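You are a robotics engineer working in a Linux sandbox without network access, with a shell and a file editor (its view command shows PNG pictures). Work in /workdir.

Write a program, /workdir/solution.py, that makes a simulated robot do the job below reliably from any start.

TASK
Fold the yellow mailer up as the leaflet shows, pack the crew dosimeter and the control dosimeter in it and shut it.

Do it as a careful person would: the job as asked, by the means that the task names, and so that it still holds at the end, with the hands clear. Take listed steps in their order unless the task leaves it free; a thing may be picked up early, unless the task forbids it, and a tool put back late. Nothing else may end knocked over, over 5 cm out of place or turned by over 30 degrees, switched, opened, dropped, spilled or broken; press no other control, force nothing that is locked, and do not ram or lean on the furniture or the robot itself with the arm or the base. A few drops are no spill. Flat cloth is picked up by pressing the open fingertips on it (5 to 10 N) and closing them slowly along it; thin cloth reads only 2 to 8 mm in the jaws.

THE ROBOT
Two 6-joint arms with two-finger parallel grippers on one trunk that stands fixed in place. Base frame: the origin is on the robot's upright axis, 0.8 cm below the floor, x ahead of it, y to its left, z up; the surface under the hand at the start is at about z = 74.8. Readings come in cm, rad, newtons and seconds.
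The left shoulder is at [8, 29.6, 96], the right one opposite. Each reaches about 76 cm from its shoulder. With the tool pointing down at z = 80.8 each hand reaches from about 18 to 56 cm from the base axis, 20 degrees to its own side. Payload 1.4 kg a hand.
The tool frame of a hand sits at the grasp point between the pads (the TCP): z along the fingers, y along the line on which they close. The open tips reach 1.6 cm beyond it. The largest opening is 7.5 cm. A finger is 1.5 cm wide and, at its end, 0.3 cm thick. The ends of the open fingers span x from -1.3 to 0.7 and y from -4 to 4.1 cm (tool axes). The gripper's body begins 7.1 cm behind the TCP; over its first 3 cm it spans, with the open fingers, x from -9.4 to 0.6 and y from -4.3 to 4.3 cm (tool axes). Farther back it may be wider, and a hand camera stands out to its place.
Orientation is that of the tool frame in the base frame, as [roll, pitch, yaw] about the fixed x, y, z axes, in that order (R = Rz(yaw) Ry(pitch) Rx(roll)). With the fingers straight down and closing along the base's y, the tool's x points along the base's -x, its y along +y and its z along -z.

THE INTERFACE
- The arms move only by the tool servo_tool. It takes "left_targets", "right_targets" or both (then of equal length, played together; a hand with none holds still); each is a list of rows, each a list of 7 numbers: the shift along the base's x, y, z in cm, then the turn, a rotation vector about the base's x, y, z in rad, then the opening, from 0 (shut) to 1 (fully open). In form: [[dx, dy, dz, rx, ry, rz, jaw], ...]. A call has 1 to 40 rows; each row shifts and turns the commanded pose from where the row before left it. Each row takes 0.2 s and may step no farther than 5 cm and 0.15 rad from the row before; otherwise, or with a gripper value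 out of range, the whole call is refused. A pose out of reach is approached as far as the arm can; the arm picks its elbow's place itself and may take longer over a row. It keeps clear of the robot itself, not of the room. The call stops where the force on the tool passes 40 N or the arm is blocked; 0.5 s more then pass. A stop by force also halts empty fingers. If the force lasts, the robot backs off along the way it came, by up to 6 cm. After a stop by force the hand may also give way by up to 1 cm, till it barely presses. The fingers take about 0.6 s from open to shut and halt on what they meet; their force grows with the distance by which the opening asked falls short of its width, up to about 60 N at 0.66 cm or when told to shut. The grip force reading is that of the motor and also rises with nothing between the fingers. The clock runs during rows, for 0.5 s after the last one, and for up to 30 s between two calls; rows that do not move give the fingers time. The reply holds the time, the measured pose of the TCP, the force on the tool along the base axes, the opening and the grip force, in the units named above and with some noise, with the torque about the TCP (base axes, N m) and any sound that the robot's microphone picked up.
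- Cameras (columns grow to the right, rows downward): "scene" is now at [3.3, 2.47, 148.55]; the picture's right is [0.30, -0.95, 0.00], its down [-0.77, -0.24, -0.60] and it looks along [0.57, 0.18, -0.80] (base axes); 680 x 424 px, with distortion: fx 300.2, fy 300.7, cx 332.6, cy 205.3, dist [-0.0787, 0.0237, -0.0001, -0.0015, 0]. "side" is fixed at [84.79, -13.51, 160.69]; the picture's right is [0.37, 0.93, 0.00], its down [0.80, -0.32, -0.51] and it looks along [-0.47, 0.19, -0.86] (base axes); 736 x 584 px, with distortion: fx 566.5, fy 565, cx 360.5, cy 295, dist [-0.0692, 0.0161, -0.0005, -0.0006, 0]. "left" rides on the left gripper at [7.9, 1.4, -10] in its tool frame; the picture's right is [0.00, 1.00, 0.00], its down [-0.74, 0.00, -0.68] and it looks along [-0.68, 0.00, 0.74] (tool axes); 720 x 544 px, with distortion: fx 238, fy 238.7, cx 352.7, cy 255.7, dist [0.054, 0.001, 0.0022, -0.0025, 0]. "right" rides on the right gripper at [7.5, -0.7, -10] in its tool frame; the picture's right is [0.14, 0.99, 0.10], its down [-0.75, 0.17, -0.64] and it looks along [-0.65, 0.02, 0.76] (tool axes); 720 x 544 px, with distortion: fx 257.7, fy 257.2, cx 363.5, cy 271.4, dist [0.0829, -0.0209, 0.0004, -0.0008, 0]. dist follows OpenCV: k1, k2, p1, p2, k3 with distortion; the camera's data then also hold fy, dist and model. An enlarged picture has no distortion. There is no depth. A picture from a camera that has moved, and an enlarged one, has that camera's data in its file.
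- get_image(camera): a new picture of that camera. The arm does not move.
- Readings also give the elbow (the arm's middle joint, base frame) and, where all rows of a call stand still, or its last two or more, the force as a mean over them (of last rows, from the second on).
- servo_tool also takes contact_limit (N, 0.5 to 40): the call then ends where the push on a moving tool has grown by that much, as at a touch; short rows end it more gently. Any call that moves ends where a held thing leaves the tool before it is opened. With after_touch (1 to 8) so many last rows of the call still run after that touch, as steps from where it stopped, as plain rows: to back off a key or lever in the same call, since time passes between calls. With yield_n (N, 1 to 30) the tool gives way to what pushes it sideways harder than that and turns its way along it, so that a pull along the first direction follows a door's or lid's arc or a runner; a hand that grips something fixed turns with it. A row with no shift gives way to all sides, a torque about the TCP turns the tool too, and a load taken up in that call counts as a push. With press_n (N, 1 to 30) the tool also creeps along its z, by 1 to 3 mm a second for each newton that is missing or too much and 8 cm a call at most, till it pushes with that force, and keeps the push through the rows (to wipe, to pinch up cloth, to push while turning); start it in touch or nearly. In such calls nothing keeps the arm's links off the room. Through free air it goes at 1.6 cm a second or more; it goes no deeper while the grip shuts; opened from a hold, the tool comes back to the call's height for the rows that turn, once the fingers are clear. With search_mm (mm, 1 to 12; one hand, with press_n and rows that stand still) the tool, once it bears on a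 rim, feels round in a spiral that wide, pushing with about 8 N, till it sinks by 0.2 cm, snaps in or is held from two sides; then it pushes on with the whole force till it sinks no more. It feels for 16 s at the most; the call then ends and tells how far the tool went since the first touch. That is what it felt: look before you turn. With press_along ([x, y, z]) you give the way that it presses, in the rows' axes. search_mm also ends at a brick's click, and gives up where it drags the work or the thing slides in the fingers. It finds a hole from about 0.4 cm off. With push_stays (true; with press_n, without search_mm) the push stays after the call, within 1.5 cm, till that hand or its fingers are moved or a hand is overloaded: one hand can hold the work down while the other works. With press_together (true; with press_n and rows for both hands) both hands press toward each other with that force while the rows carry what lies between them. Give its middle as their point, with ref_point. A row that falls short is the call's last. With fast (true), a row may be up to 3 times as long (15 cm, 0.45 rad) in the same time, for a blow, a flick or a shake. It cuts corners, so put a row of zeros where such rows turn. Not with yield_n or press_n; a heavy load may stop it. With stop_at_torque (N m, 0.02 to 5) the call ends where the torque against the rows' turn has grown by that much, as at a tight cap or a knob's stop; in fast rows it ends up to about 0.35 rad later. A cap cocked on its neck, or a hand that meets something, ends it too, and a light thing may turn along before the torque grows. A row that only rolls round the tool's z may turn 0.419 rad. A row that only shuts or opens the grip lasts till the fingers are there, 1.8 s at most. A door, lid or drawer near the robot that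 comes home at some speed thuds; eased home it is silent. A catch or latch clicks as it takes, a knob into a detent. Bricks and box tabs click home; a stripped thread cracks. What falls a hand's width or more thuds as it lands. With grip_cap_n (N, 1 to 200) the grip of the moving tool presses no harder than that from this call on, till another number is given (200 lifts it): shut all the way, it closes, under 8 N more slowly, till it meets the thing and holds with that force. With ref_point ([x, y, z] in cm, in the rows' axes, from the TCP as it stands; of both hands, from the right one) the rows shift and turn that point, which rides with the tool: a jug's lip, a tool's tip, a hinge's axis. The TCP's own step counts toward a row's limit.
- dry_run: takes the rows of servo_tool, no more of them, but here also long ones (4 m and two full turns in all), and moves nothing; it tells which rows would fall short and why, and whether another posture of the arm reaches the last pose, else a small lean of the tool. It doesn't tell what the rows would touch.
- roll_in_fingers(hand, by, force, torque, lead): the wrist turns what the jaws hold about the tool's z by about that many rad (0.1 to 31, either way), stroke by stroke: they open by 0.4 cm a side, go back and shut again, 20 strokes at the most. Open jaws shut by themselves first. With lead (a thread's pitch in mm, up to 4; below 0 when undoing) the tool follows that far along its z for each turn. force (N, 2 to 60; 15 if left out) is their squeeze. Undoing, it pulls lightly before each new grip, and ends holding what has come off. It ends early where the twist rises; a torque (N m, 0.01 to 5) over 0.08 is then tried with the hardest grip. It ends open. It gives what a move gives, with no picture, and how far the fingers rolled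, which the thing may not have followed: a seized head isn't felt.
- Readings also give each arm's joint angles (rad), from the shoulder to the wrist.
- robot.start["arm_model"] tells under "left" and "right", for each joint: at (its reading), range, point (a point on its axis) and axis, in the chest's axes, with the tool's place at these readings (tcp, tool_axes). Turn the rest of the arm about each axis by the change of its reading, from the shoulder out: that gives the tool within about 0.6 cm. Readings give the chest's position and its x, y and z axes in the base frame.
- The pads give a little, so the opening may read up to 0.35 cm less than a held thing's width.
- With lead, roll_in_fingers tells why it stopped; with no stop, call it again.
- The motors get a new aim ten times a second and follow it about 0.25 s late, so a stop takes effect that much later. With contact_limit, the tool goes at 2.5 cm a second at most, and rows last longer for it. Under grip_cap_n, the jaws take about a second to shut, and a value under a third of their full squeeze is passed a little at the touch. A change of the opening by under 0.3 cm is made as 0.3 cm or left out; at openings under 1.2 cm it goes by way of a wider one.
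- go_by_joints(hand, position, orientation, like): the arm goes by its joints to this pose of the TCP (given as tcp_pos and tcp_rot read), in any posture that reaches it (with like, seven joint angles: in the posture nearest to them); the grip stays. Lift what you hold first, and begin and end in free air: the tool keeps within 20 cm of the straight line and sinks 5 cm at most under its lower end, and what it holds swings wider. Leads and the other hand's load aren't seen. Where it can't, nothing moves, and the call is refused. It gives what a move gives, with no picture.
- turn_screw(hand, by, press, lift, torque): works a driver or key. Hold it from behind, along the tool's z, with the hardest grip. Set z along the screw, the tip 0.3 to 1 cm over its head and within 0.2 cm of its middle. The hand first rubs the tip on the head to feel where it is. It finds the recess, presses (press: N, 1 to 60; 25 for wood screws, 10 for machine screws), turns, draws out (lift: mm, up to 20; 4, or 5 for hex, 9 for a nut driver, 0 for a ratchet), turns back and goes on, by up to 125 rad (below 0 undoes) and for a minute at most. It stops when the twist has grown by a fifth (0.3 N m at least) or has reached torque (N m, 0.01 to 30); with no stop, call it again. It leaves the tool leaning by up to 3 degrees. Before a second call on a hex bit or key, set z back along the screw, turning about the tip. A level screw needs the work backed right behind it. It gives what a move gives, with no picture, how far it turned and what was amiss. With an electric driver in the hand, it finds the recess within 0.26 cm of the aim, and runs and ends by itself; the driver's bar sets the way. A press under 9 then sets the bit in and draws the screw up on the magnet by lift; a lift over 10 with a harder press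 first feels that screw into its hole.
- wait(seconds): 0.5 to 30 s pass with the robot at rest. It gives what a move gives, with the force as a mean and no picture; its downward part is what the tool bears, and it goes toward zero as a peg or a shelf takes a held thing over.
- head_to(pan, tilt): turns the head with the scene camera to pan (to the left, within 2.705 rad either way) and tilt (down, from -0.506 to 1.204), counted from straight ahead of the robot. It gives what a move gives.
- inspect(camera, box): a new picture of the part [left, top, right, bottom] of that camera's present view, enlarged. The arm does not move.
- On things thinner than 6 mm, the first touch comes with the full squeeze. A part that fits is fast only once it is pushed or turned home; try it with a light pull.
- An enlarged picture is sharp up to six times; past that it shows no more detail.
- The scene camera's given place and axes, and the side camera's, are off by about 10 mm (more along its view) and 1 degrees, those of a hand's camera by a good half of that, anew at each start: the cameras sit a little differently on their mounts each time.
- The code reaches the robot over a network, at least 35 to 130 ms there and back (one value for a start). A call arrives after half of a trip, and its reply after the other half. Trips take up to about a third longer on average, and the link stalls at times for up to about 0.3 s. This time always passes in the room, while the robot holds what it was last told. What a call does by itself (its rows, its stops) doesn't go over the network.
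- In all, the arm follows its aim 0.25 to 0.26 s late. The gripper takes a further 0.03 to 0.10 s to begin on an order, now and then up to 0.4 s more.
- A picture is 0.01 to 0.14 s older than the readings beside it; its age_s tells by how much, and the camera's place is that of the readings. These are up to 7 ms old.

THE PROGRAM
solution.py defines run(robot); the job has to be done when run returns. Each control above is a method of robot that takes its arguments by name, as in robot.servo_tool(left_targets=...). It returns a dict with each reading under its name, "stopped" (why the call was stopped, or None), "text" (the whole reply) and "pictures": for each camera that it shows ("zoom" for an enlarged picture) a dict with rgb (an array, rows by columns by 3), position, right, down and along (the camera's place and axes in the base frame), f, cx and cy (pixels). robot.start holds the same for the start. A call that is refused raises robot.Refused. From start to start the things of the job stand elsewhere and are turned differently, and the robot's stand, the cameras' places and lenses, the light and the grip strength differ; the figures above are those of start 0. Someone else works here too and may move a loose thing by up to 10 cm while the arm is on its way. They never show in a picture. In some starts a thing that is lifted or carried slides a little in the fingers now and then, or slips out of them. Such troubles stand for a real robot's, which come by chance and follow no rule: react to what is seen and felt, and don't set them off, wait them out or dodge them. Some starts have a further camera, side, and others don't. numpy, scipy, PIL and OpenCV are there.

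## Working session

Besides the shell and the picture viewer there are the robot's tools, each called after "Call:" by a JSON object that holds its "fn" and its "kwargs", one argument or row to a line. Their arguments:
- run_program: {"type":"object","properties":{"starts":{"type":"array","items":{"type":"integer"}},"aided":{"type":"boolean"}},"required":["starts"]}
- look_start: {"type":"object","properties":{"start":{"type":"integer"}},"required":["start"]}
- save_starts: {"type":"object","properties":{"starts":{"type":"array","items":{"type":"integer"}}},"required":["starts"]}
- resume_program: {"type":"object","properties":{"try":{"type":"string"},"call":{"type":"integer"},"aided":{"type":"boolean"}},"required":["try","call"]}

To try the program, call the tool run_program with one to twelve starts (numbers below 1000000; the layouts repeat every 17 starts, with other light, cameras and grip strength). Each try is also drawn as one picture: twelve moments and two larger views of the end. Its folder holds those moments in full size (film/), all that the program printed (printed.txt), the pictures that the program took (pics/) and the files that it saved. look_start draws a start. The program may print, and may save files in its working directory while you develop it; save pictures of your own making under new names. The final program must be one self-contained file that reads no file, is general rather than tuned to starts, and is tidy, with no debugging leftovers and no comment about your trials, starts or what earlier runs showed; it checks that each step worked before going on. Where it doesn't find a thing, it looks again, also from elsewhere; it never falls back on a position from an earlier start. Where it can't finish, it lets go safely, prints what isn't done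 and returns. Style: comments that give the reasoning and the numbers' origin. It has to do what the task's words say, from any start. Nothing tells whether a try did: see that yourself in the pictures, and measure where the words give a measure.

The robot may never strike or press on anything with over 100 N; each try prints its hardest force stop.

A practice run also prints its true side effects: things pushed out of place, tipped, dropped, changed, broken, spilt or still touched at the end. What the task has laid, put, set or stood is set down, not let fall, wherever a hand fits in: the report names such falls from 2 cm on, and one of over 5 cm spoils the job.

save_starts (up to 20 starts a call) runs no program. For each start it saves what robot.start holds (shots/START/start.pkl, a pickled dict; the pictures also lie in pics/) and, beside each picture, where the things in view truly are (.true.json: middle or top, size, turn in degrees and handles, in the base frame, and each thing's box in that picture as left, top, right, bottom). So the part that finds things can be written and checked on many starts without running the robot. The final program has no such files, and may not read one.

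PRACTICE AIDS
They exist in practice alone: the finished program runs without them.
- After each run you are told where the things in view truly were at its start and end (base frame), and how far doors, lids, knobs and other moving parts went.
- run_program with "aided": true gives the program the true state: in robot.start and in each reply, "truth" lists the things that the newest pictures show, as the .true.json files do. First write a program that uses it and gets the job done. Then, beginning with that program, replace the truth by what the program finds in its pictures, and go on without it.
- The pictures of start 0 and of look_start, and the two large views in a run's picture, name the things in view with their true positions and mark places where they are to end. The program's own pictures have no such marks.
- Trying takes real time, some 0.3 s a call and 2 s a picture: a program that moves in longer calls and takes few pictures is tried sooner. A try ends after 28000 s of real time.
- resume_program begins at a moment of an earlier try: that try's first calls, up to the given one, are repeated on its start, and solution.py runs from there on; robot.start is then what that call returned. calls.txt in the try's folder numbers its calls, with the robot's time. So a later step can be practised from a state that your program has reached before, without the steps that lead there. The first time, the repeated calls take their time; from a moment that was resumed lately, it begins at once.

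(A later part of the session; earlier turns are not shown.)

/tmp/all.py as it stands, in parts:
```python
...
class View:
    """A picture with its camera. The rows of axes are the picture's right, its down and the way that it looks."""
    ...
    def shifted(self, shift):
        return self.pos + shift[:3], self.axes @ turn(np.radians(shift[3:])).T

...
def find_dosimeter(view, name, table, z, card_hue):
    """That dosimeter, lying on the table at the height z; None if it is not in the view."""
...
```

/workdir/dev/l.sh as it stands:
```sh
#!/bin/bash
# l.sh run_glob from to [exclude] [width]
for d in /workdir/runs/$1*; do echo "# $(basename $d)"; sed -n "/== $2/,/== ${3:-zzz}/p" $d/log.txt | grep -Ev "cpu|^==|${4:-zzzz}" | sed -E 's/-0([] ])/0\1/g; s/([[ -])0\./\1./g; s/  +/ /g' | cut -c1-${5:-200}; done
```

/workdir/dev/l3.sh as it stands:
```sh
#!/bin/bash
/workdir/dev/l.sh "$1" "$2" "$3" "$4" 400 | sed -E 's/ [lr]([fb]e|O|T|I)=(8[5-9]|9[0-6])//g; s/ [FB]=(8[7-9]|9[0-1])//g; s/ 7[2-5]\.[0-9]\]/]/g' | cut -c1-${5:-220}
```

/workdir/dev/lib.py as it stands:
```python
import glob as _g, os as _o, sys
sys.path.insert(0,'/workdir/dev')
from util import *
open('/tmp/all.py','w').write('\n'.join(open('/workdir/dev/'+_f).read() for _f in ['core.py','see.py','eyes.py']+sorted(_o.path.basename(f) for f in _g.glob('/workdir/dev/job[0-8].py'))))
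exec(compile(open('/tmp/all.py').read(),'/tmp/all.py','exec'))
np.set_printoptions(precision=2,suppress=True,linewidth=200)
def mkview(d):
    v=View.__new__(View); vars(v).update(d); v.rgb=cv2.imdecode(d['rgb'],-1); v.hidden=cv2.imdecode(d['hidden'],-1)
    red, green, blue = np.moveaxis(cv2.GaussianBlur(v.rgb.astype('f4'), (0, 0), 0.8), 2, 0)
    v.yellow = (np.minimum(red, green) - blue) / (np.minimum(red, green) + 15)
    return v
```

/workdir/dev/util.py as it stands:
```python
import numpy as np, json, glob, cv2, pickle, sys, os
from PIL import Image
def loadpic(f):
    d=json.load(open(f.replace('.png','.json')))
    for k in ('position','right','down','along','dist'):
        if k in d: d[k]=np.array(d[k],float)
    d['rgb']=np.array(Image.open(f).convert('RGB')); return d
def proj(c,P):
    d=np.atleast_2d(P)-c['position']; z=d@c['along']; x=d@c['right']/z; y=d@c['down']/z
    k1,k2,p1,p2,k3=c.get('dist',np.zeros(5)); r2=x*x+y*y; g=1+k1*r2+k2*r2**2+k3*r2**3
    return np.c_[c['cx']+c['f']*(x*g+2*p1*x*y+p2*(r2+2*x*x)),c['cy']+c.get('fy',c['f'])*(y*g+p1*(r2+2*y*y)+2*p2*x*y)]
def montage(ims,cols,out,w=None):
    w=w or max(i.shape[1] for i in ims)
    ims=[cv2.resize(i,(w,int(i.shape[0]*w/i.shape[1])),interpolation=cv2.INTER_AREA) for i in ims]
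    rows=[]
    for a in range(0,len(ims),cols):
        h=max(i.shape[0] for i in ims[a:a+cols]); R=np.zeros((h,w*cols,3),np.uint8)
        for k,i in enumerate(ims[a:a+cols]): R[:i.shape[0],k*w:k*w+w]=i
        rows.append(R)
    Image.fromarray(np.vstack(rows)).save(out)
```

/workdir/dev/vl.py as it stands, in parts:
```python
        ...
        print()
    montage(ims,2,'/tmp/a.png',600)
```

Call:
{"fn": "run_program", "kwargs": {
  "starts": [46,47,48,49,50,51,38],
  "aided": true
}}

```text
start 46: the program ran to its end; ended at 679 s after 316 calls; force stops 0; side effects: none; picture: runs/075_start46/film.png
truly, at the start (base frame, cm): yellow mailer middle [46.7, -2.7, 73.8], turned 149.0 degrees; crew dosimeter middle [46.4, -32.5, 74.5], turned 29.0 degrees; yellow mailer inside top [46.5, -3.0, 73.9], turned 149.0 degrees; control dosimeter middle [44.5, 24.6, 74.5], turned 131.0 degrees; yellow mailer tuck flap middle [35.1, -22.0, 73.8], turned to -0.0 degrees (shut 90.0, open 0.0); yellow mailer left lid wing middle [47.0, -20.9, 73.8], turned to 0.0 degrees (shut 90.0, open 0.0)
truly, at the end (base frame, cm): yellow mailer middle [38.8, -0.7, 73.8], turned -91.0 degrees; crew dosimeter middle [38.4, -4.0, 74.7], turned -1.0 degrees; yellow mailer inside top [39.1, -0.7, 73.9], turned -91.0 degrees; control dosimeter middle [39.7, 1.8, 74.7], turned 179.0 degrees; yellow mailer left wall top middle [39.0, 7.8, 78.5], turned to 88.2 degrees (shut 90.0, open 0.0); yellow mailer left front ear middle [36.0, 7.8, 76.0], turned to 89.5 degrees (shut 90.0, open 0.0)
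truly, parts that move: yellow mailer tuck flap turns from 90 (shut) to 0 (open) degrees: -0 at the start, -16.3 to 125.5 on the way, 88.7 at the end; yellow mailer left lid wing turns from 90 (shut) to 0 (open) degrees: 0 at the start, -0.5 to 151.2 on the way, 88.7 at the end; yellow mailer lid turns from 90 (shut) to 0 (open) degrees: -0 at the start, -34.9 to 90.8 on the way, 90.8 at the end; yellow mailer right lid wing turns from 90 (shut) to 0 (open) degrees: 0 at the start, 0 to 150.4 on the way, 88.9 at the end; yellow mailer right outer wall turns from 90 (shut) to 0 (open) degrees: -0 at the start, -0.1 to 90.6 on the way, 89.5 at the end; yellow mailer right wall top turns from 90 (shut) to 0 (open) degrees: 0 at the start, 0 to 103.5 on the way, 87.4 at the end; yellow mailer right front ear turns from 90 (shut) to 0 (open) degrees: -0 at the start, -0 to 165.9 on the way, 89.5 at the end; yellow mailer right inner wall turns from 90 (shut) to 0 (open) degrees: 0 at the start, 0 to 111.9 on the way, 92.7 at the end
DONE [38.8 -0.7 73.8] -91/0 lfe=90 lT=88 []

start 47: the program ran to its end; ended at 639 s after 314 calls; force stops 0; side effects: none; picture: runs/075_start47/film.png
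truly, at the start (base frame, cm): yellow mailer middle [39.2, -14.1, 75.0], turned -97.0 degrees; crew dosimeter middle [53.0, -32.5, 75.8], turned -120.0 degrees; yellow mailer inside top [39.6, -14.1, 75.1], turned -97.0 degrees; control dosimeter middle [36.0, 25.2, 75.8], turned -134.0 degrees; yellow mailer left front ear middle [31.9, -1.9, 75.0], turned to -0.0 degrees (shut 90.0, open 0.0); yellow mailer left inner wall middle [41.4, 2.8, 75.0], turned to 0.0 degrees (shut 90.0, open 0.0); yellow mailer left wall top middle [41.0, 0.0, 75.0], turned to 0.0 degrees (shut 90.0, open 0.0); yellow mailer left outer wall middle [40.6, -2.8, 75.0], turned to 0.0 degrees (shut 90.0, open 0.0); yellow mailer front wall middle [30.4, -12.9, 75.0], turned to 0.0 degrees (shut 90.0, open 0.0); yellow mailer left back ear middle [49.3, -4.1, 75.0], turned to 0.0 degrees (shut 90.0, open 0.0); yellow mailer back wall middle [48.0, -15.2, 75.0], turned to -0.0 degrees (shut 90.0, open 0.0); yellow mailer right inner wall middle [36.9, -31.0, 75.0], turned to 0.0 degrees (shut 90.0, open 0.0); yellow mailer right front ear middle [29.0, -24.0, 75.0], turned to -0.0 degrees (shut 90.0, open 0.0); yellow mailer right wall top middle [37.3, -28.1, 75.0], turned to 0.0 degrees (shut 90.0, open 0.0); yellow mailer right outer wall middle [37.7, -25.3, 75.0], turned to 0.0 degrees (shut 90.0, open 0.0); yellow mailer left lid wing middle [58.2, -6.7, 75.0], turned to 0.0 degrees (shut 90.0, open 0.0)
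truly, at the end (base frame, cm): yellow mailer middle [43.0, 0.2, 75.0], turned -112.0 degrees; crew dosimeter middle [40.2, -1.7, 76.0], turned 159.0 degrees; yellow mailer inside top [43.4, 0.1, 75.1], turned -112.0 degrees; control dosimeter middle [42.3, 3.6, 76.0], turned 157.0 degrees; yellow mailer left front ear middle [43.0, 9.4, 77.5], turned to 89.5 degrees (shut 90.0, open 0.0); yellow mailer left wall top middle [46.2, 8.0, 80.3], turned to 87.7 degrees (shut 90.0, open 0.0); yellow mailer left outer wall middle [46.3, 8.3, 77.7], turned to 89.5 degrees (shut 90.0, open 0.0); yellow mailer right lid wing middle [43.6, -8.3, 86.6], turned to 95.4 degrees (shut 90.0, open 0.0); yellow mailer left inner wall middle [46.1, 7.8, 77.7], turned to 92.3 degrees (shut 90.0, open 0.0); yellow mailer right wall top middle [39.8, -7.6, 80.3], turned to 88.6 degrees (shut 90.0, open 0.0); yellow mailer left lid wing middle [52.1, 7.1, 86.7], turned to -1.2 degrees (shut 90.0, open 0.0); yellow mailer right outer wall middle [39.7, -7.8, 77.7], turned to 89.5 degrees (shut 90.0, open 0.0); yellow mailer right back ear middle [43.0, -8.9, 77.5], turned to 89.6 degrees (shut 90.0, open 0.0); yellow mailer right inner wall middle [39.9, -7.4, 77.7], turned to 91.7 degrees (shut 90.0, open 0.0); yellow mailer right front ear middle [36.5, -6.2, 77.5], turned to 89.5 degrees (shut 90.0, open 0.0); yellow mailer left back ear middle [49.4, 6.7, 77.5], turned to 89.6 degrees (shut 90.0, open 0.0)
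truly, parts that move: yellow mailer left front ear turns from 90 (shut) to 0 (open) degrees: -0 at the start, -0 to 164 on the way, 89.5 at the end; yellow mailer left inner wall turns from 90 (shut) to 0 (open) degrees: 0 at the start, 0 to 116.9 on the way, 92.3 at the end; yellow mailer left wall top turns from 90 (shut) to 0 (open) degrees: 0 at the start, 0 to 102.6 on the way, 87.7 at the end; yellow mailer left outer wall turns from 90 (shut) to 0 (open) degrees: 0 at the start, 0 to 90.5 on the way, 89.5 at the end; yellow mailer front wall turns from 90 (shut) to 0 (open) degrees: 0 at the start, 0 to 120.5 on the way, 89.5 at the end; yellow mailer left back ear turns from 90 (shut) to 0 (open) degrees: 0 at the start, -10.1 to 148.6 on the way, 89.6 at the end; yellow mailer back wall turns from 90 (shut) to 0 (open) degrees: -0 at the start, -0.1 to 145.3 on the way, 90.8 at the end; yellow mailer right inner wall turns from 90 (shut) to 0 (open) degrees: 0 at the start, 0 to 107.8 on the way, 91.7 at the end
FAILED [43.0 0.2 75.0] -112/0 lfe=90 lbe=90 lO=90 lT=88 lI=92 rfe=90 rbe=90 rO=90 rT=89 rI=92 rW=95 ['make_room: a fingertip finds nothing to press on', "fold_wing-1: a place is out of the left hand's reach", "fold_wing-1: a place is out of the left hand's reach", "fold_wing-1: a place is out of the left hand's reach"]

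start 48: the program ran to its end; ended at 255 s after 172 calls; force stops 0; side effects: cm box hangs over the edge; picture: runs/075_start48/film.png
truly, at the start (base frame, cm): yellow mailer middle [43.7, -9.5, 73.9], turned -57.0 degrees; crew dosimeter middle [67.0, -20.6, 74.6], turned -28.0 degrees; yellow mailer inside top [44.1, -9.3, 74.0], turned -57.0 degrees; control dosimeter middle [37.9, 23.4, 74.6], turned -160.0 degrees; yellow mailer left inner wall middle [34.0, 5.3, 73.9], turned to 0.0 degrees (shut 90.0, open 0.0); yellow mailer left wall top middle [35.7, 2.8, 73.9], turned to 0.0 degrees (shut 90.0, open 0.0); yellow mailer front wall middle [36.5, -14.3, 73.9], turned to 0.0 degrees (shut 90.0, open 0.0); yellow mailer left outer wall middle [37.3, 0.3, 73.9], turned to -0.0 degrees (shut 90.0, open 0.0); yellow mailer right front ear middle [42.7, -23.6, 73.9], turned to -0.0 degrees (shut 90.0, open 0.0); yellow mailer left front ear middle [30.4, -4.8, 73.9], turned to -0.0 degrees (shut 90.0, open 0.0); yellow mailer left back ear middle [44.8, 4.6, 73.9], turned to 0.0 degrees (shut 90.0, open 0.0); yellow mailer right outer wall middle [50.2, -19.3, 73.9], turned to -0.0 degrees (shut 90.0, open 0.0); yellow mailer right wall top middle [51.8, -21.8, 73.9], turned to 0.0 degrees (shut 90.0, open 0.0); yellow mailer right inner wall middle [53.5, -24.3, 73.9], turned to 0.0 degrees (shut 90.0, open 0.0); yellow mailer left lid wing middle [53.0, 8.7, 73.9], turned to 0.0 degrees (shut 90.0, open 0.0); yellow mailer back wall middle [51.1, -4.7, 73.9], turned to -0.0 degrees (shut 90.0, open 0.0)
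truly, at the end (base frame, cm): yellow mailer middle [32.9, -0.5, 73.9], turned -12.0 degrees; crew dosimeter middle [67.0, -20.6, 74.6], turned -28.0 degrees; yellow mailer inside top [33.0, -0.1, 74.0], turned -12.0 degrees; control dosimeter middle [56.1, 26.2, 74.6], turned -153.0 degrees; yellow mailer tuck flap middle [38.3, 24.7, 73.9], turned to 0.1 degrees (shut 90.0, open 0.0); yellow mailer left lid wing middle [26.7, 18.9, 73.9], turned to 0.1 degrees (shut 90.0, open 0.0); yellow mailer lid middle [36.6, 16.5, 73.9], turned to 0.0 degrees (shut 90.0, open 0.0); yellow mailer right front ear middle [42.1, -11.3, 73.9], turned to 0.0 degrees (shut 90.0, open 0.0); yellow mailer front wall middle [31.1, -9.1, 73.9], turned to 0.1 degrees (shut 90.0, open 0.0); yellow mailer left back ear middle [23.7, 10.2, 73.9], turned to 0.1 degrees (shut 90.0, open 0.0); yellow mailer right lid wing middle [46.6, 14.6, 73.9], turned to 0.1 degrees (shut 90.0, open 0.0); yellow mailer back wall middle [34.8, 8.0, 73.9], turned to -0.0 degrees (shut 90.0, open 0.0); yellow mailer left front ear middle [20.1, -6.6, 73.9], turned to 0.0 degrees (shut 90.0, open 0.0); yellow mailer right outer wall middle [44.4, -3.0, 73.9], turned to -0.0 degrees (shut 90.0, open 0.0); yellow mailer right wall top middle [47.3, -3.6, 73.9], turned to 0.0 degrees (shut 90.0, open 0.0); yellow mailer right inner wall middle [50.3, -4.2, 73.9], turned to 0.0 degrees (shut 90.0, open 0.0)
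truly, parts that move: yellow mailer left inner wall turns from 90 (shut) to 0 (open) degrees: 0 at the start, 0 to 0 on the way, 0 at the end; yellow mailer left wall top turns from 90 (shut) to 0 (open) degrees: 0 at the start, 0 to 0 on the way, 0 at the end; yellow mailer front wall turns from 90 (shut) to 0 (open) degrees: 0 at the start, 0 to 0.1 on the way, 0.1 at the end; yellow mailer left outer wall turns from 90 (shut) to 0 (open) degrees: -0 at the start, -0 to -0 on the way, 0 at the end; yellow mailer right front ear turns from 90 (shut) to 0 (open) degrees: -0 at the start, -0 to -0 on the way, 0 at the end; yellow mailer left front ear turns from 90 (shut) to 0 (open) degrees: -0 at the start, -0 to -0 on the way, 0 at the end; yellow mailer left back ear turns from 90 (shut) to 0 (open) degrees: 0 at the start, 0 to 0.1 on the way, 0.1 at the end; yellow mailer right outer wall turns from 90 (shut) to 0 (open) degrees: -0 at the start, -0 to -0 on the way, -0 at the end
FAILED [32.9 -0.5 73.9] -12/0  ['slide: a move fell short (out of reach)', 'slide: the blank does not slide into place', 'slide: the blank does not slide into place']

start 49: the program ran to its end; ended at 286 s after 167 calls; force stops 0; side effects: cm box hangs over the edge; picture: runs/075_start49/film.png
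truly, at the start (base frame, cm): yellow mailer middle [52.3, -7.7, 74.0], turned 119.0 degrees; crew dosimeter middle [38.6, -32.8, 74.8], turned 124.0 degrees; yellow mailer inside top [52.0, -7.9, 74.1], turned 119.0 degrees; control dosimeter middle [65.8, 23.3, 74.8], turned -32.0 degrees; yellow mailer tuck flap middle [31.2, -19.3, 74.0], turned to -0.0 degrees (shut 90.0, open 0.0); yellow mailer lid middle [38.0, -15.6, 74.0], turned to -0.0 degrees (shut 90.0, open 0.0); yellow mailer left lid wing middle [42.4, -24.1, 74.0], turned to 0.0 degrees (shut 90.0, open 0.0); yellow mailer right lid wing middle [33.2, -7.2, 74.0], turned to 0.0 degrees (shut 90.0, open 0.0); yellow mailer back wall middle [45.1, -11.7, 74.0], turned to -0.0 degrees (shut 90.0, open 0.0); yellow mailer left back ear middle [50.4, -21.0, 74.0], turned to 0.0 degrees (shut 90.0, open 0.0); yellow mailer right back ear middle [40.0, -2.2, 74.0], turned to 0.0 degrees (shut 90.0, open 0.0); yellow mailer left outer wall middle [57.7, -17.5, 74.0], turned to -0.0 degrees (shut 90.0, open 0.0); yellow mailer left wall top middle [59.0, -20.0, 74.0], turned to 0.0 degrees (shut 90.0, open 0.0); yellow mailer left inner wall middle [60.3, -22.4, 74.0], turned to 0.0 degrees (shut 90.0, open 0.0); yellow mailer right outer wall middle [46.9, 2.1, 74.0], turned to -0.0 degrees (shut 90.0, open 0.0); yellow mailer right wall top middle [45.6, 4.5, 74.0], turned to 0.0 degrees (shut 90.0, open 0.0)
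truly, at the end (base frame, cm): yellow mailer middle [33.8, 5.5, 74.0], turned 180.0 degrees; crew dosimeter middle [35.1, -47.6, 74.8], turned 113.0 degrees; yellow mailer inside top [33.8, 5.1, 74.1], turned 180.0 degrees; control dosimeter middle [65.8, 23.3, 74.8], turned -32.0 degrees; yellow mailer tuck flap middle [33.7, -18.6, 74.0], turned to 0.0 degrees (shut 90.0, open 0.0); yellow mailer front wall middle [33.9, 13.6, 74.0], turned to -0.0 degrees (shut 90.0, open 0.0); yellow mailer right front ear middle [23.1, 13.6, 74.0], turned to 0.0 degrees (shut 90.0, open 0.0); yellow mailer lid middle [33.8, -10.9, 74.0], turned to 0.0 degrees (shut 90.0, open 0.0); yellow mailer right lid wing middle [24.1, -11.0, 74.0], turned to 0.0 degrees (shut 90.0, open 0.0); yellow mailer left front ear middle [44.6, 13.5, 74.0], turned to 0.0 degrees (shut 90.0, open 0.0); yellow mailer left lid wing middle [43.4, -11.1, 74.0], turned to 0.1 degrees (shut 90.0, open 0.0); yellow mailer right outer wall middle [22.7, 5.5, 74.0], turned to -0.2 degrees (shut 90.0, open 0.0); yellow mailer right wall top middle [19.9, 5.5, 74.0], turned to 0.3 degrees (shut 90.0, open 0.0); yellow mailer back wall middle [33.8, -2.8, 74.0], turned to -0.0 degrees (shut 90.0, open 0.0); yellow mailer right back ear middle [23.0, -2.6, 74.0], turned to 0.1 degrees (shut 90.0, open 0.0); yellow mailer right inner wall middle [17.1, 5.5, 74.0], turned to -0.0 degrees (shut 90.0, open 0.0)
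truly, parts that move: yellow mailer tuck flap turns from 90 (shut) to 0 (open) degrees: -0 at the start, -0 to -0 on the way, 0 at the end; yellow mailer lid turns from 90 (shut) to 0 (open) degrees: -0 at the start, -0 to 0.1 on the way, 0 at the end; yellow mailer left lid wing turns from 90 (shut) to 0 (open) degrees: 0 at the start, 0 to 0.1 on the way, 0.1 at the end; yellow mailer right lid wing turns from 90 (shut) to 0 (open) degrees: 0 at the start, 0 to 0 on the way, 0 at the end; yellow mailer back wall turns from 90 (shut) to 0 (open) degrees: -0 at the start, -0.1 to -0 on the way, -0 at the end; yellow mailer left back ear turns from 90 (shut) to 0 (open) degrees: 0 at the start, 0 to 0.1 on the way, 0.1 at the end; yellow mailer right back ear turns from 90 (shut) to 0 (open) degrees: 0 at the start, 0 to 0.1 on the way, 0.1 at the end; yellow mailer left outer wall turns from 90 (shut) to 0 (open) degrees: -0 at the start, -0 to -0 on the way, 0 at the end
FAILED [33.8 5.5 74.0] 180/0  ['make_room: a fingertip finds nothing to press on', 'slide: a move fell short (out of reach)', 'slide: the blank does not slide into place', 'slide: the blank does not slide into place']

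start 50: the program ran to its end; ended at 679 s after 348 calls; force stops 0; side effects: none; picture: runs/075_start50/film.png
truly, at the start (base frame, cm): yellow mailer middle [46.5, -12.4, 73.5], turned -72.0 degrees; crew dosimeter middle [57.0, 13.3, 74.3], turned 167.0 degrees; yellow mailer inside top [46.9, -12.2, 73.6], turned -72.0 degrees; control dosimeter middle [61.3, -36.4, 74.3], turned 0.0 degrees; yellow mailer right front ear middle [41.9, -26.0, 73.5], turned to -0.0 degrees (shut 90.0, open 0.0); yellow mailer front wall middle [38.2, -15.1, 73.5], turned to 0.0 degrees (shut 90.0, open 0.0); yellow mailer right outer wall middle [50.2, -23.8, 73.5], turned to 0.0 degrees (shut 90.0, open 0.0); yellow mailer right wall top middle [51.2, -26.8, 73.5], turned to 0.0 degrees (shut 90.0, open 0.0); yellow mailer right inner wall middle [52.1, -29.7, 73.5], turned to 0.0 degrees (shut 90.0, open 0.0); yellow mailer left front ear middle [34.7, -4.0, 73.5], turned to -0.0 degrees (shut 90.0, open 0.0); yellow mailer left outer wall middle [42.8, -0.9, 73.5], turned to -0.0 degrees (shut 90.0, open 0.0); yellow mailer right back ear middle [58.3, -20.7, 73.5], turned to 0.0 degrees (shut 90.0, open 0.0); yellow mailer back wall middle [54.9, -9.6, 73.5], turned to -0.0 degrees (shut 90.0, open 0.0); yellow mailer left wall top middle [41.8, 2.0, 73.5], turned to 0.0 degrees (shut 90.0, open 0.0); yellow mailer left inner wall middle [40.9, 4.9, 73.5], turned to 0.0 degrees (shut 90.0, open 0.0); yellow mailer left back ear middle [51.1, 1.3, 73.5], turned to 0.0 degrees (shut 90.0, open 0.0)
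truly, at the end (base frame, cm): yellow mailer middle [39.3, 1.1, 73.5], turned -92.0 degrees; crew dosimeter middle [62.3, 22.2, 74.3], turned 178.0 degrees; yellow mailer inside top [39.7, 1.0, 73.6], turned -92.0 degrees; control dosimeter middle [61.3, -36.4, 74.3], turned 0.0 degrees; yellow mailer left lid wing middle [45.9, 11.3, 85.3], turned to -0.1 degrees (shut 90.0, open 0.0); yellow mailer left wall top middle [39.7, 10.1, 79.2], turned to 86.4 degrees (shut 90.0, open 0.0); yellow mailer left front ear middle [36.3, 10.2, 76.2], turned to 89.5 degrees (shut 90.0, open 0.0); yellow mailer right lid wing middle [45.1, -9.7, 85.3], turned to 0.0 degrees (shut 90.0, open 0.0); yellow mailer left outer wall middle [39.7, 10.3, 76.3], turned to 89.5 degrees (shut 90.0, open 0.0); yellow mailer left inner wall middle [39.7, 9.8, 76.4], turned to 92.9 degrees (shut 90.0, open 0.0); yellow mailer right wall top middle [39.0, -7.9, 79.2], turned to 88.1 degrees (shut 90.0, open 0.0); yellow mailer left back ear middle [43.0, 9.9, 76.2], turned to 89.5 degrees (shut 90.0, open 0.0); yellow mailer right front ear middle [35.6, -7.8, 76.2], turned to 89.5 degrees (shut 90.0, open 0.0); yellow mailer right outer wall middle [39.0, -8.2, 76.3], turned to 89.6 degrees (shut 90.0, open 0.0); yellow mailer right inner wall middle [39.0, -7.7, 76.4], turned to 92.2 degrees (shut 90.0, open 0.0); yellow mailer right back ear middle [42.3, -8.0, 76.2], turned to 89.5 degrees (shut 90.0, open 0.0)
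truly, parts that move: yellow mailer right front ear turns from 90 (shut) to 0 (open) degrees: -0 at the start, -0 to 169.6 on the way, 89.5 at the end; yellow mailer front wall turns from 90 (shut) to 0 (open) degrees: 0 at the start, 0 to 113.6 on the way, 89 at the end; yellow mailer right outer wall turns from 90 (shut) to 0 (open) degrees: 0 at the start, -0.4 to 90.5 on the way, 89.6 at the end; yellow mailer right wall top turns from 90 (shut) to 0 (open) degrees: 0 at the start, 0 to 103.4 on the way, 88.1 at the end; yellow mailer right inner wall turns from 90 (shut) to 0 (open) degrees: 0 at the start, 0 to 115.3 on the way, 92.2 at the end; yellow mailer left front ear turns from 90 (shut) to 0 (open) degrees: -0 at the start, -0 to 154.4 on the way, 89.5 at the end; yellow mailer left outer wall turns from 90 (shut) to 0 (open) degrees: -0 at the start, -2.1 to 90.4 on the way, 89.5 at the end; yellow mailer right back ear turns from 90 (shut) to 0 (open) degrees: 0 at the start, -6.9 to 147.1 on the way, 89.5 at the end
FAILED [39.3 1.1 73.5] -92/0 lfe=90 lbe=90 lO=90 lT=86 lI=93 rfe=90 rbe=90 rO=90 rT=88 rI=92 ['slide: a move fell short (out of reach)', 'packcrew: the crew dosimeter does not get into the box', 'packcrew: the crew dosimeter does not get into the box', 'packcrew: the crew dosimeter does not get into the box']

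start 51: the program ran to its end; ended at 755 s after 343 calls; force stops 0; side effects: none; picture: runs/075_start51/film.png
truly, at the start (base frame, cm): yellow mailer middle [38.9, 10.6, 74.9], turned -24.0 degrees; crew dosimeter middle [29.8, 34.0, 75.7], turned -125.0 degrees; yellow mailer inside top [39.1, 11.0, 75.0], turned -24.0 degrees; control dosimeter middle [36.5, -17.2, 75.7], turned 42.0 degrees; yellow mailer front wall middle [35.5, 3.0, 74.9], turned to 0.0 degrees (shut 90.0, open 0.0); yellow mailer left front ear middle [24.8, 7.9, 74.9], turned to -0.0 degrees (shut 90.0, open 0.0); yellow mailer left back ear middle [31.5, 22.9, 74.9], turned to 0.0 degrees (shut 90.0, open 0.0); yellow mailer right front ear middle [46.3, -1.7, 74.9], turned to -0.0 degrees (shut 90.0, open 0.0); yellow mailer left lid wing middle [36.2, 30.3, 74.9], turned to 0.0 degrees (shut 90.0, open 0.0); yellow mailer left outer wall middle [28.0, 15.5, 74.9], turned to -0.0 degrees (shut 90.0, open 0.0); yellow mailer left wall top middle [25.5, 16.6, 74.9], turned to 0.0 degrees (shut 90.0, open 0.0); yellow mailer left inner wall middle [23.1, 17.7, 74.9], turned to 0.0 degrees (shut 90.0, open 0.0); yellow mailer back wall middle [42.3, 18.3, 74.9], turned to -0.0 degrees (shut 90.0, open 0.0); yellow mailer lid middle [45.7, 25.8, 74.9], turned to -0.0 degrees (shut 90.0, open 0.0); yellow mailer right outer wall middle [49.8, 5.8, 74.9], turned to 0.0 degrees (shut 90.0, open 0.0); yellow mailer right wall top middle [52.3, 4.7, 74.9], turned to 0.0 degrees (shut 90.0, open 0.0)
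truly, at the end (base frame, cm): yellow mailer middle [38.5, 0.5, 74.9], turned -87.0 degrees; crew dosimeter middle [38.1, 3.4, 75.9], turned 178.0 degrees; yellow mailer inside top [38.9, 0.6, 75.0], turned -87.0 degrees; control dosimeter middle [38.0, -2.5, 75.9], turned 0.0 degrees; yellow mailer left wall top middle [38.0, 9.8, 79.8], turned to 87.2 degrees (shut 90.0, open 0.0); yellow mailer right front ear middle [35.5, -8.8, 77.2], turned to 89.5 degrees (shut 90.0, open 0.0); yellow mailer right wall top middle [38.9, -8.7, 79.8], turned to 89.1 degrees (shut 90.0, open 0.0); yellow mailer left front ear middle [34.7, 9.6, 77.2], turned to 89.5 degrees (shut 90.0, open 0.0); yellow mailer left outer wall middle [38.0, 10.0, 77.4], turned to 89.5 degrees (shut 90.0, open 0.0); yellow mailer right outer wall middle [38.9, -8.9, 77.4], turned to 89.5 degrees (shut 90.0, open 0.0); yellow mailer left inner wall middle [38.1, 9.5, 77.4], turned to 92.6 degrees (shut 90.0, open 0.0); yellow mailer right inner wall middle [38.9, -8.4, 77.4], turned to 90.9 degrees (shut 90.0, open 0.0); yellow mailer left lid wing middle [37.9, 9.2, 77.8], turned to 88.1 degrees (shut 90.0, open 0.0); yellow mailer right lid wing middle [38.7, -8.0, 77.8], turned to 90.1 degrees (shut 90.0, open 0.0)
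truly, parts that move: yellow mailer front wall turns from 90 (shut) to 0 (open) degrees: 0 at the start, -0.1 to 113 on the way, 89.2 at the end; yellow mailer left front ear turns from 90 (shut) to 0 (open) degrees: -0 at the start, -0 to 165.4 on the way, 89.5 at the end; yellow mailer left back ear turns from 90 (shut) to 0 (open) degrees: 0 at the start, -1 to 152.9 on the way, 89.5 at the end; yellow mailer right front ear turns from 90 (shut) to 0 (open) degrees: -0 at the start, -0 to 164.5 on the way, 89.5 at the end; yellow mailer left lid wing turns from 90 (shut) to 0 (open) degrees: 0 at the start, 0 to 148.5 on the way, 88.1 at the end; yellow mailer left outer wall turns from 90 (shut) to 0 (open) degrees: -0 at the start, -0 to 90.6 on the way, 89.5 at the end; yellow mailer left wall top turns from 90 (shut) to 0 (open) degrees: 0 at the start, 0 to 103.1 on the way, 87.2 at the end; yellow mailer left inner wall turns from 90 (shut) to 0 (open) degrees: 0 at the start, 0 to 109.8 on the way, 92.6 at the end
DONE [38.5 0.5 74.9] -87/0 lfe=90 lO=90 lT=87 lI=93 lW=88 rfe=90 rO=90 rT=89 rI=91 rW=90 ['fold_wing1: the right wing does not stay folded']

start 38: the program ran to its end; ended at 673 s after 318 calls; force stops 0; side effects: none; picture: runs/075_start38/film.png
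truly, at the start (base frame, cm): yellow mailer middle [34.5, 8.2, 73.1], turned 167.0 degrees; crew dosimeter middle [39.2, 33.5, 74.0], turned 178.0 degrees; yellow mailer inside top [34.4, 7.7, 73.2], turned 167.0 degrees; control dosimeter middle [24.7, -35.6, 74.0], turned 143.0 degrees; yellow mailer lid middle [30.3, -9.6, 73.1], turned to 0.0 degrees (shut 90.0, open 0.0); yellow mailer left lid wing middle [39.1, -12.0, 73.1], turned to 0.0 degrees (shut 90.0, open 0.0); yellow mailer tuck flap middle [28.3, -18.1, 73.1], turned to -0.0 degrees (shut 90.0, open 0.0); yellow mailer back wall middle [32.4, -0.8, 73.1], turned to -0.0 degrees (shut 90.0, open 0.0); yellow mailer right lid wing middle [21.3, -7.8, 73.1], turned to 0.0 degrees (shut 90.0, open 0.0); yellow mailer left back ear middle [42.5, -3.0, 73.1], turned to 0.0 degrees (shut 90.0, open 0.0); yellow mailer right back ear middle [22.3, 1.8, 73.1], turned to 0.0 degrees (shut 90.0, open 0.0); yellow mailer left outer wall middle [44.8, 5.7, 73.1], turned to 0.0 degrees (shut 90.0, open 0.0); yellow mailer left wall top middle [47.8, 5.0, 73.1], turned to 0.0 degrees (shut 90.0, open 0.0); yellow mailer right outer wall middle [24.1, 10.6, 73.1], turned to -0.0 degrees (shut 90.0, open 0.0); yellow mailer left inner wall middle [50.8, 4.3, 73.1], turned to 0.0 degrees (shut 90.0, open 0.0); yellow mailer right wall top middle [21.1, 11.3, 73.1], turned to -0.0 degrees (shut 90.0, open 0.0)
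truly, at the end (base frame, cm): yellow mailer middle [37.2, 0.6, 73.1], turned -88.0 degrees; crew dosimeter middle [37.0, 3.8, 74.2], turned 177.0 degrees; yellow mailer inside top [37.7, 0.7, 73.2], turned -88.0 degrees; control dosimeter middle [36.8, -1.9, 74.2], turned -179.0 degrees; yellow mailer right wall top middle [37.5, -7.0, 78.8], turned to 88.3 degrees (shut 90.0, open 0.0); yellow mailer right front ear middle [33.9, -7.1, 75.9], turned to 89.6 degrees (shut 90.0, open 0.0)
truly, parts that move: yellow mailer lid turns from 90 (shut) to 0 (open) degrees: 0 at the start, -35.9 to 91.2 on the way, 91.2 at the end; yellow mailer left lid wing turns from 90 (shut) to 0 (open) degrees: 0 at the start, -0.1 to 157.7 on the way, 94 at the end; yellow mailer tuck flap turns from 90 (shut) to 0 (open) degrees: -0 at the start, -17.8 to 136 on the way, 88.3 at the end; yellow mailer back wall turns from 90 (shut) to 0 (open) degrees: -0 at the start, -0 to 146.6 on the way, 90.7 at the end; yellow mailer right lid wing turns from 90 (shut) to 0 (open) degrees: 0 at the start, 0 to 162.1 on the way, 96.5 at the end; yellow mailer left back ear turns from 90 (shut) to 0 (open) degrees: 0 at the start, -12.7 to 149.1 on the way, 89.6 at the end; yellow mailer right back ear turns from 90 (shut) to 0 (open) degrees: 0 at the start, -12.7 to 153.3 on the way, 89.6 at the end; yellow mailer left outer wall turns from 90 (shut) to 0 (open) degrees: 0 at the start, 0 to 90.5 on the way, 89.5 at the end
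DONE [37.2 0.6 73.1] -88/0 rfe=90 rT=88 []
```

```bash
cd /workdir/dev
for r in 48 49; do ./l3.sh 075_start$r slide zzz "withdraw|slide:2[56] " 175 | head -17; python3 - <<E
import pickle
j=pickle.load(open('/workdir/runs/075_start$r/check.pkl','rb'))['slide'][1]['job']; print(j['lane'],j['home'],{k:round(float(v),1) for k,v in j['box'].items()})
E
done
```

```text
# 075_start48
 LOOK slide:12 [376 377] [43.2 -10.7] -59/0 TRUE [43.7 -9.5] -57/0 
85 bear:5 l e[-.3 .2 -.1] F[-1 1 5] r e[-.4 -.4 .0] F[-1 -1 5] :: [43.7 -9.5] -57/0 
88 slide:28 l e[1.1 -.2 -.0] F[2 0 7] r e[-.4 -.3 .1] F[0 -2 5] left hand out of reach, approached as far as the arm can: row 14 (row 14: the arm would me :: [38.1 -4.7] -27/0
RETRY a move fell short (out of reach)
 LOOK slide:12 [355 378] [35.1 -4.3] -39/0 TRUE [35.4 -3.3] -37/0 
103 bear:5 l e[-2.6 2.0 -.3] F[-1 1 13] r e[-.1 .4 -.0] F[-1 0 9] :: [35.4 -3.3] -37/0 
106 slide:28 l e[1.8 .2 -.3] F[7 0 11] r e[-2.6 -.8 -.1] F[-5 -4 13] :: [35.2 -2.8] -29/0 
109 slide:29 l e[-2.8 2.1 -1.7] F[-2 -1 0] r e[-.0 .6 -.4] F[-1 1 0] :: [34.5 -2.3] -28/0 
 LOOK slide:30 [331 378] [34.2 -3.2] -30/0 TRUE [34.5 -2.3] -28/0 
114 bear:5 l e[-2.7 1.8 -.3] F[-1 0 13] r e[.1 .5 -.0] F[-1 0 7] :: [34.5 -2.3] -28/0 
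116 slide:28 l e[1.3 .5 -.3] F[7 1 12] r e[-1.8 -.5 -.1] F[-6 -5 10] :: [34.6 -2.0] -21/0 
119 slide:29 l e[-2.7 1.9 -1.5] F[-1 -1 1] r e[.1 .6 -.7] F[0 0 0] :: [34.0 -1.6] -20/0 
 LOOK slide:30 [320 377] [33.8 -2.5] -22/0 TRUE [34.0 -1.6] -20/0 
124 bear:5 l e[-2.8 2.0 -.3] F[-1 0 12] r e[-.1 .5 .0] F[-2 0 8] :: [34.0 -1.6] -20/0 
126 slide:28 l e[1.3 .9 -.4] F[5 0 9] r e[-2.3 .0 -.1] F[-4 -3 8] :: [34.1 -1.6] -19/0 
130 slide:29 l e[-3.0 1.8 -1.7] F[0 -1 0] r e[.2 .3 -.5] F[0 0 0] :: [33.9 -1.4] -18/0 
(35, -4, 0) (39, 0) {'x': 43.2, 'y': -10.7, 'z': 73.8, 'yaw': -58.8, 'L': 17.7, 'W': 12.0, 'H': 5.6}
# 075_start49
 LOOK slide:12 [359 360] [52.0 -7.3] 119/0 TRUE [52.3 -7.7] 119/0 
110 bear:5 l e[-.4 .4 -.1] F[0 0 4] r e[-.6 -.3 -.2] F[0 0 4] :: [52.3 -7.7] 119/0 
115 slide:28 l e[1.4 -.4 .0] F[3 0 6] r e[.4 -.6 -.0] F[2 -2 4] left hand out of reach, approached as far as the arm can: row 19 (row 19: the arm would me :: [41.3 1.6] 143/0 
RETRY a move fell short (out of reach)
 LOOK slide:12 [357 364] [39.6 2.5] 143/0 TRUE [40.3 2.1] 142/0 
131 bear:5 l e[-2.6 1.7 -.3] F[-1 0 10] r e[-2.4 .5 -.2] F[0 -2 12] :: [40.3 2.1] 142/0 
134 slide:28 l e[.7 1.2 -.2] F[5 1 12] r e[-4.0 -.3 -.2] F[-4 -6 14] :: [37.8 5.0] 158/0 
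138 slide:29 l e[-2.7 1.7 -1.4] F[-2 -1 0] r e[-2.5 .7 -1.4] F[-2 1 -1] :: [36.8 5.6] 160/0 
 LOOK slide:30 [216 360] [36.3 5.8] 162/0 TRUE [36.8 5.6] 160/0 
142 bear:5 l e[-2.5 1.8 -.3] F[0 1 12] r e[-2.4 .6 -.2] F[-1 -2 14] :: [36.8 5.6] 160/0 
145 slide:28 l e[.5 1.7 -.2] F[5 2 12] r e[-5.1 1.0 -.3] F[-7 0 12] :: [36.8 5.6] 160/0 
148 slide:29 l e[-2.6 1.7 -1.4] F[0 0 0] r e[-2.3 .6 -1.5] F[2 -1 0] :: [36.2 5.9] 160/0 
 LOOK slide:30 [322 361] [35.6 6.3] 161/0 TRUE [36.2 5.9] 160/0 
153 bear:5 l e[-2.4 1.7 -.2] F[0 1 12] r e[-2.3 .5 -.2] F[-1 -2 12] :: [36.3 5.9] 160/0 
155 slide:28 l e[.1 2.3 -.2] F[4 3 12] r e[-5.0 .9 -.3] F[-4 0 10] :: [36.4 5.7] 162/0 
159 slide:29 l e[-2.6 1.7 -1.3] F[-2 0 0] r e[-2.3 .6 -1.5] F[1 1 -1] :: [35.7 6.1] 162/0 
(35, 4, 180) (39, 0) {'x': 52.0, 'y': -7.3, 'z': 74.0, 'yaw': 119.5, 'L': 17.2, 'W': 11.3, 'H': 5.2}
```

```bash
cd /workdir/dev; for r in 48 49 50; do grep -A3 -m1 "RETRY a move" ../runs/075_start$r/log.txt | cut -c1-150 | tail -3; done; python3 - <<'E'
from lib import *
for r in (48,49,50):
    H=pickle.load(open(f'/workdir/runs/075_start{r}/hist.pkl','rb'))
    h=[h for h in H if h['tag']=='slide:28']
    for x in h[:2]: print(r,x['pose'][-1][1],x['pose'][1][1])
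E
./l3.sh 075_start50 packcrew zzz "withdraw|LOOK" 110 | head -12; ./l3.sh 075_start47 make_room slide "withdraw|LOOK" 110 | grep -B7 RETRY;
```

```text
94 withdraw:6 l e[-2.7 1.7 -1.7] F[-0 -0 -0] :: [34.9 -2.8 73.9] -37/0 
98 withdraw:6 r e[0.2 0.6 -0.6] F[-1 -0 -0] :: [35.4 -3.3 73.9] -37/0 
   LOOK slide:12 [355 378] [35.1 -4.3 73.8] -39/0    TRUE [35.4 -3.3 73.9] -37/0 
120 withdraw:6 l e[-2.6 1.7 -1.2] F[1 0 1] :: [40.9 2.2 74.0] 142/0 
126 withdraw:6 r e[-2.4 0.6 -1.4] F[-0 0 -0] :: [40.3 2.1 74.0] 142/0 
   LOOK slide:12 [357 364] [39.6 2.5 74.0] 143/0    TRUE [40.3 2.1 74.0] 142/0 
94 withdraw:6 l e[-3.9 -32.0 -14.6] F[1 0 -0] g3.99 left hand out of reach, approached as far as the arm can: row 4 (row 4: the arm would meet :: [29.
100 withdraw:6 l e[0.0 0.4 -0.0] F[-0 2 0] :: [28.7 -2.7 72.8] -76/11 B=-3 lid=-2
105 withdraw:6 r e[-0.4 0.1 -0.1] F[-1 0 -0] :: [28.6 -2.9 73.4] -76/2 
48 [29.79 -1.9  75.49] [ 32.31 -12.56  75.63]
48 [36.54  8.5  75.17] [ 38.09 -11.06  75.42]
49 [30.3   8.17 75.82] [43.88 -3.45 75.75]
49 [35.47 13.47 75.58] [36.77 -6.61 75.55]
50 [29.93  2.97 75.  ] [27.89 -8.33 74.62]
50 [40.36 17.52 75.13] [40.95 -2.21 75.34]
# 075_start50
494 carry:20 l e[-.1 .8 -.1] F[1 0 1] g7.49 :: [39.3 1.1] -92/0 tuck=5
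499 carry:39 l e[-.1 .6 -.8] F[1 0 1] :: [39.3 1.1] -92/0 tuck=5
504 carry:20 l e[-.4 .8 -.0] F[0 0 0] g7.46 :: [39.3 1.1] -92/0 tuck=5
508 carry:39 l e[-.2 .7 -.6] F[1 -1 0] :: [39.3 1.1] -92/0 tuck=5
513 carry:20 l e[-.1 .9 .0] F[-1 0 1] g7.49 :: [39.3 1.1] -92/0 tuck=5
518 carry:39 l e[.2 .4 -.5] F[0 0 0] :: [39.3 1.1] -92/0 tuck=5
523 carry:20 l e[-.1 .8 -.1] F[0 1 0] g7.49 :: [39.3 1.1] -92/0 tuck=5
527 carry:39 l e[.1 .7 -.6] F[1 0 0] :: [39.3 1.1] -92/0 tuck=5
532 carry:20 l e[-.2 .8 .0] F[-2 0 0] g7.49 :: [39.3 1.1] -92/0 tuck=5
537 carry:39 l e[.1 .5 -.4] F[0 0 0] :: [39.3 1.1] -92/0 tuck=5
542 carry:20 l e[-.4 .9 -.3] F[-2 0 0] g7.49 :: [39.3 1.1] -92/0 tuck=5
77 shove:15 r e[.5 -.0 .0] F[1 0 0] :: [39.2 -14.1] -97/0 
80 shove:12 l e[.3 -.0 .2] F[0 0 1] :: [39.2 -14.1] -97/0 
82 bear:5 l e[-.3 .0 -.6] F[1 0 0] :: [39.2 -14.1] -97/0 
83 bear:5 l e[-.4 .1 -.5] F[0 0 0] :: [39.2 -14.1] -97/0 
84 bear:5 l e[-.4 .1 -.5] F[0 -1 0] :: [39.2 -14.1] -97/0 
86 bear:5 l e[-.5 .1 -.6] F[0 0 0] :: [39.2 -14.1] -97/0 
87 bear:5 l e[-.4 .2 -.5] F[1 0 -1] :: [39.2 -14.1] -97/0 
RETRY a fingertip finds nothing to press on
```

```bash
cd /workdir/dev && ls ../runs/075_start50/pics | grep png | tail -7; python3 - <<'E'
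from lib import *
fs=sorted(glob.glob('/workdir/runs/075_start50/pics/*.png'))
l=[f for f in fs if 'left' in f][-1]; i=fs.index(l)
montage([loadpic(f)['rgb'] for f in (fs[i-1],l)],2,'/tmp/a.png',520)
st=pickle.load(open('/workdir/runs/075_start50/check.pkl','rb'))['packcrew'][1]; j=st['job']
for f in fs[i-2:i+1]:
    v=View(loadpic(f))
    if 'left' not in f: v.pos,v.axes=v.shifted(st['eyes']['head'])
    print(find_dosimeter(v,'crew',j['table'],j['box']['z'],j['hue']))
print(j['hue'])
E
./l3.sh 075_start47 fold_wing1 zzz "zzz" 150 | head -22
```

```text
375_left.png
377_zoom.png
378_scene.png
379_zoom.png
381_left.png
383_zoom.png
386_zoom.png
Brick(foot=array([61.84, 22.81, 73.57]), yaw=178.67823028564453, length=7.819206237792969, width=4.442110061645508)
Brick(foot=array([61.81, 22.7 , 73.57]), yaw=178.24681091308594, length=8.170778274536133, width=4.531327724456787)
None
0.7530364372469636
# 075_start47
 LOOK take_lid:3 [396 397] [41.6 2.3] -111/0 tuck=2 TRUE [42.1 .5] -114/0
 IK! take_lid:10 -1 -.03
564 take_lid:10 l e[-.4 .3 -.4] F[-1 0 -1] g5.0 :: [42.1 .5] -114/0 tuck=3
566 pinch:1 l e[-.0 .1 -.2] F[1 0 1] g0.11 :: [41.8 .6] -115/0 lid=9 tuck=2
 LOOK take_lid:13 [351 353] [41.2 2.5] -112/0 lid=13 TRUE [41.8 .6] -115/0 lid=9 tuck=2
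570 fold_wing:10 r e[.1 .1 -.0] F[-1 0 0] :: [41.8 .6] -115/0 lid=9 tuck=2
574 fold_wing:11 r e[.0 .1 -.3] F[-2 0 1] :: [41.6 .7] -115/0 lid=9 tuck=2 rW=160
590 fold_wing:13 r e[.4 .4 .1] F[0 1 -1] :: [41.7 .7] -115/0 lid=9 tuck=2 rW=96
 LOOK fold_wing:14 [370 372] [41.1 2.6] -112/0 lid=13 rW=95 TRUE [41.7 .7] -115/0 lid=9 tuck=2 rW=96
597 withdraw:6 l e[-.3 -.0 -.1] F[0 0 0] :: [41.5 1.0] -113/0 rW=96
 LOOK take_lid:3 [406 409] [40.9 2.8] -110/0 lid=6 rW=95 TRUE [41.5 1.0] -113/0 rW=96
601 take_lid:10 r e[.3 .1 -.2] F[-1 0 0] g5.02 :: [41.5 1.0] -113/0 lid=3 tuck=2 rW=96
603 pinch:1 r e[.5 .2 -.3] F[1 -1 0] g0.11 :: [41.9 .7] -113/0 lid=9 tuck=2 rW=95
 LOOK take_lid:13 [330 332] [41.3 2.5] -110/0 lid=13 rW=95 TRUE [41.9 .7] -113/0 lid=9 tuck=2 rW=95
 IK! fold_wing:10 -1 -1
603 fold_wing:10 l e[-20.7 25.8 1.7] F[-2 0 0] :: [41.9 .7] -113/0 lid=9 tuck=2 rW=95
RETRY a place is out of the left hand's reach
606 withdraw:6 l e[-.4 .2 .1] F[0 0 0] :: [41.9 .7] -113/0 lid=9 tuck=2 rW=95
611 withdraw:6 r e[.5 .4 -.1] F[0 0 0] :: [41.9 .7] -113/0 rW=95
 LOOK take_lid:3 [417 420] [41.3 2.5] -110/0 lid=7 rW=95 TRUE [41.9 .7] -113/0 rW=95
615 take_lid:10 r e[.0 -.3 .2] F[-2 -1 0] g5.02 :: [41.9 .7] -113/0 lid=3 tuck=2 rW=95
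```

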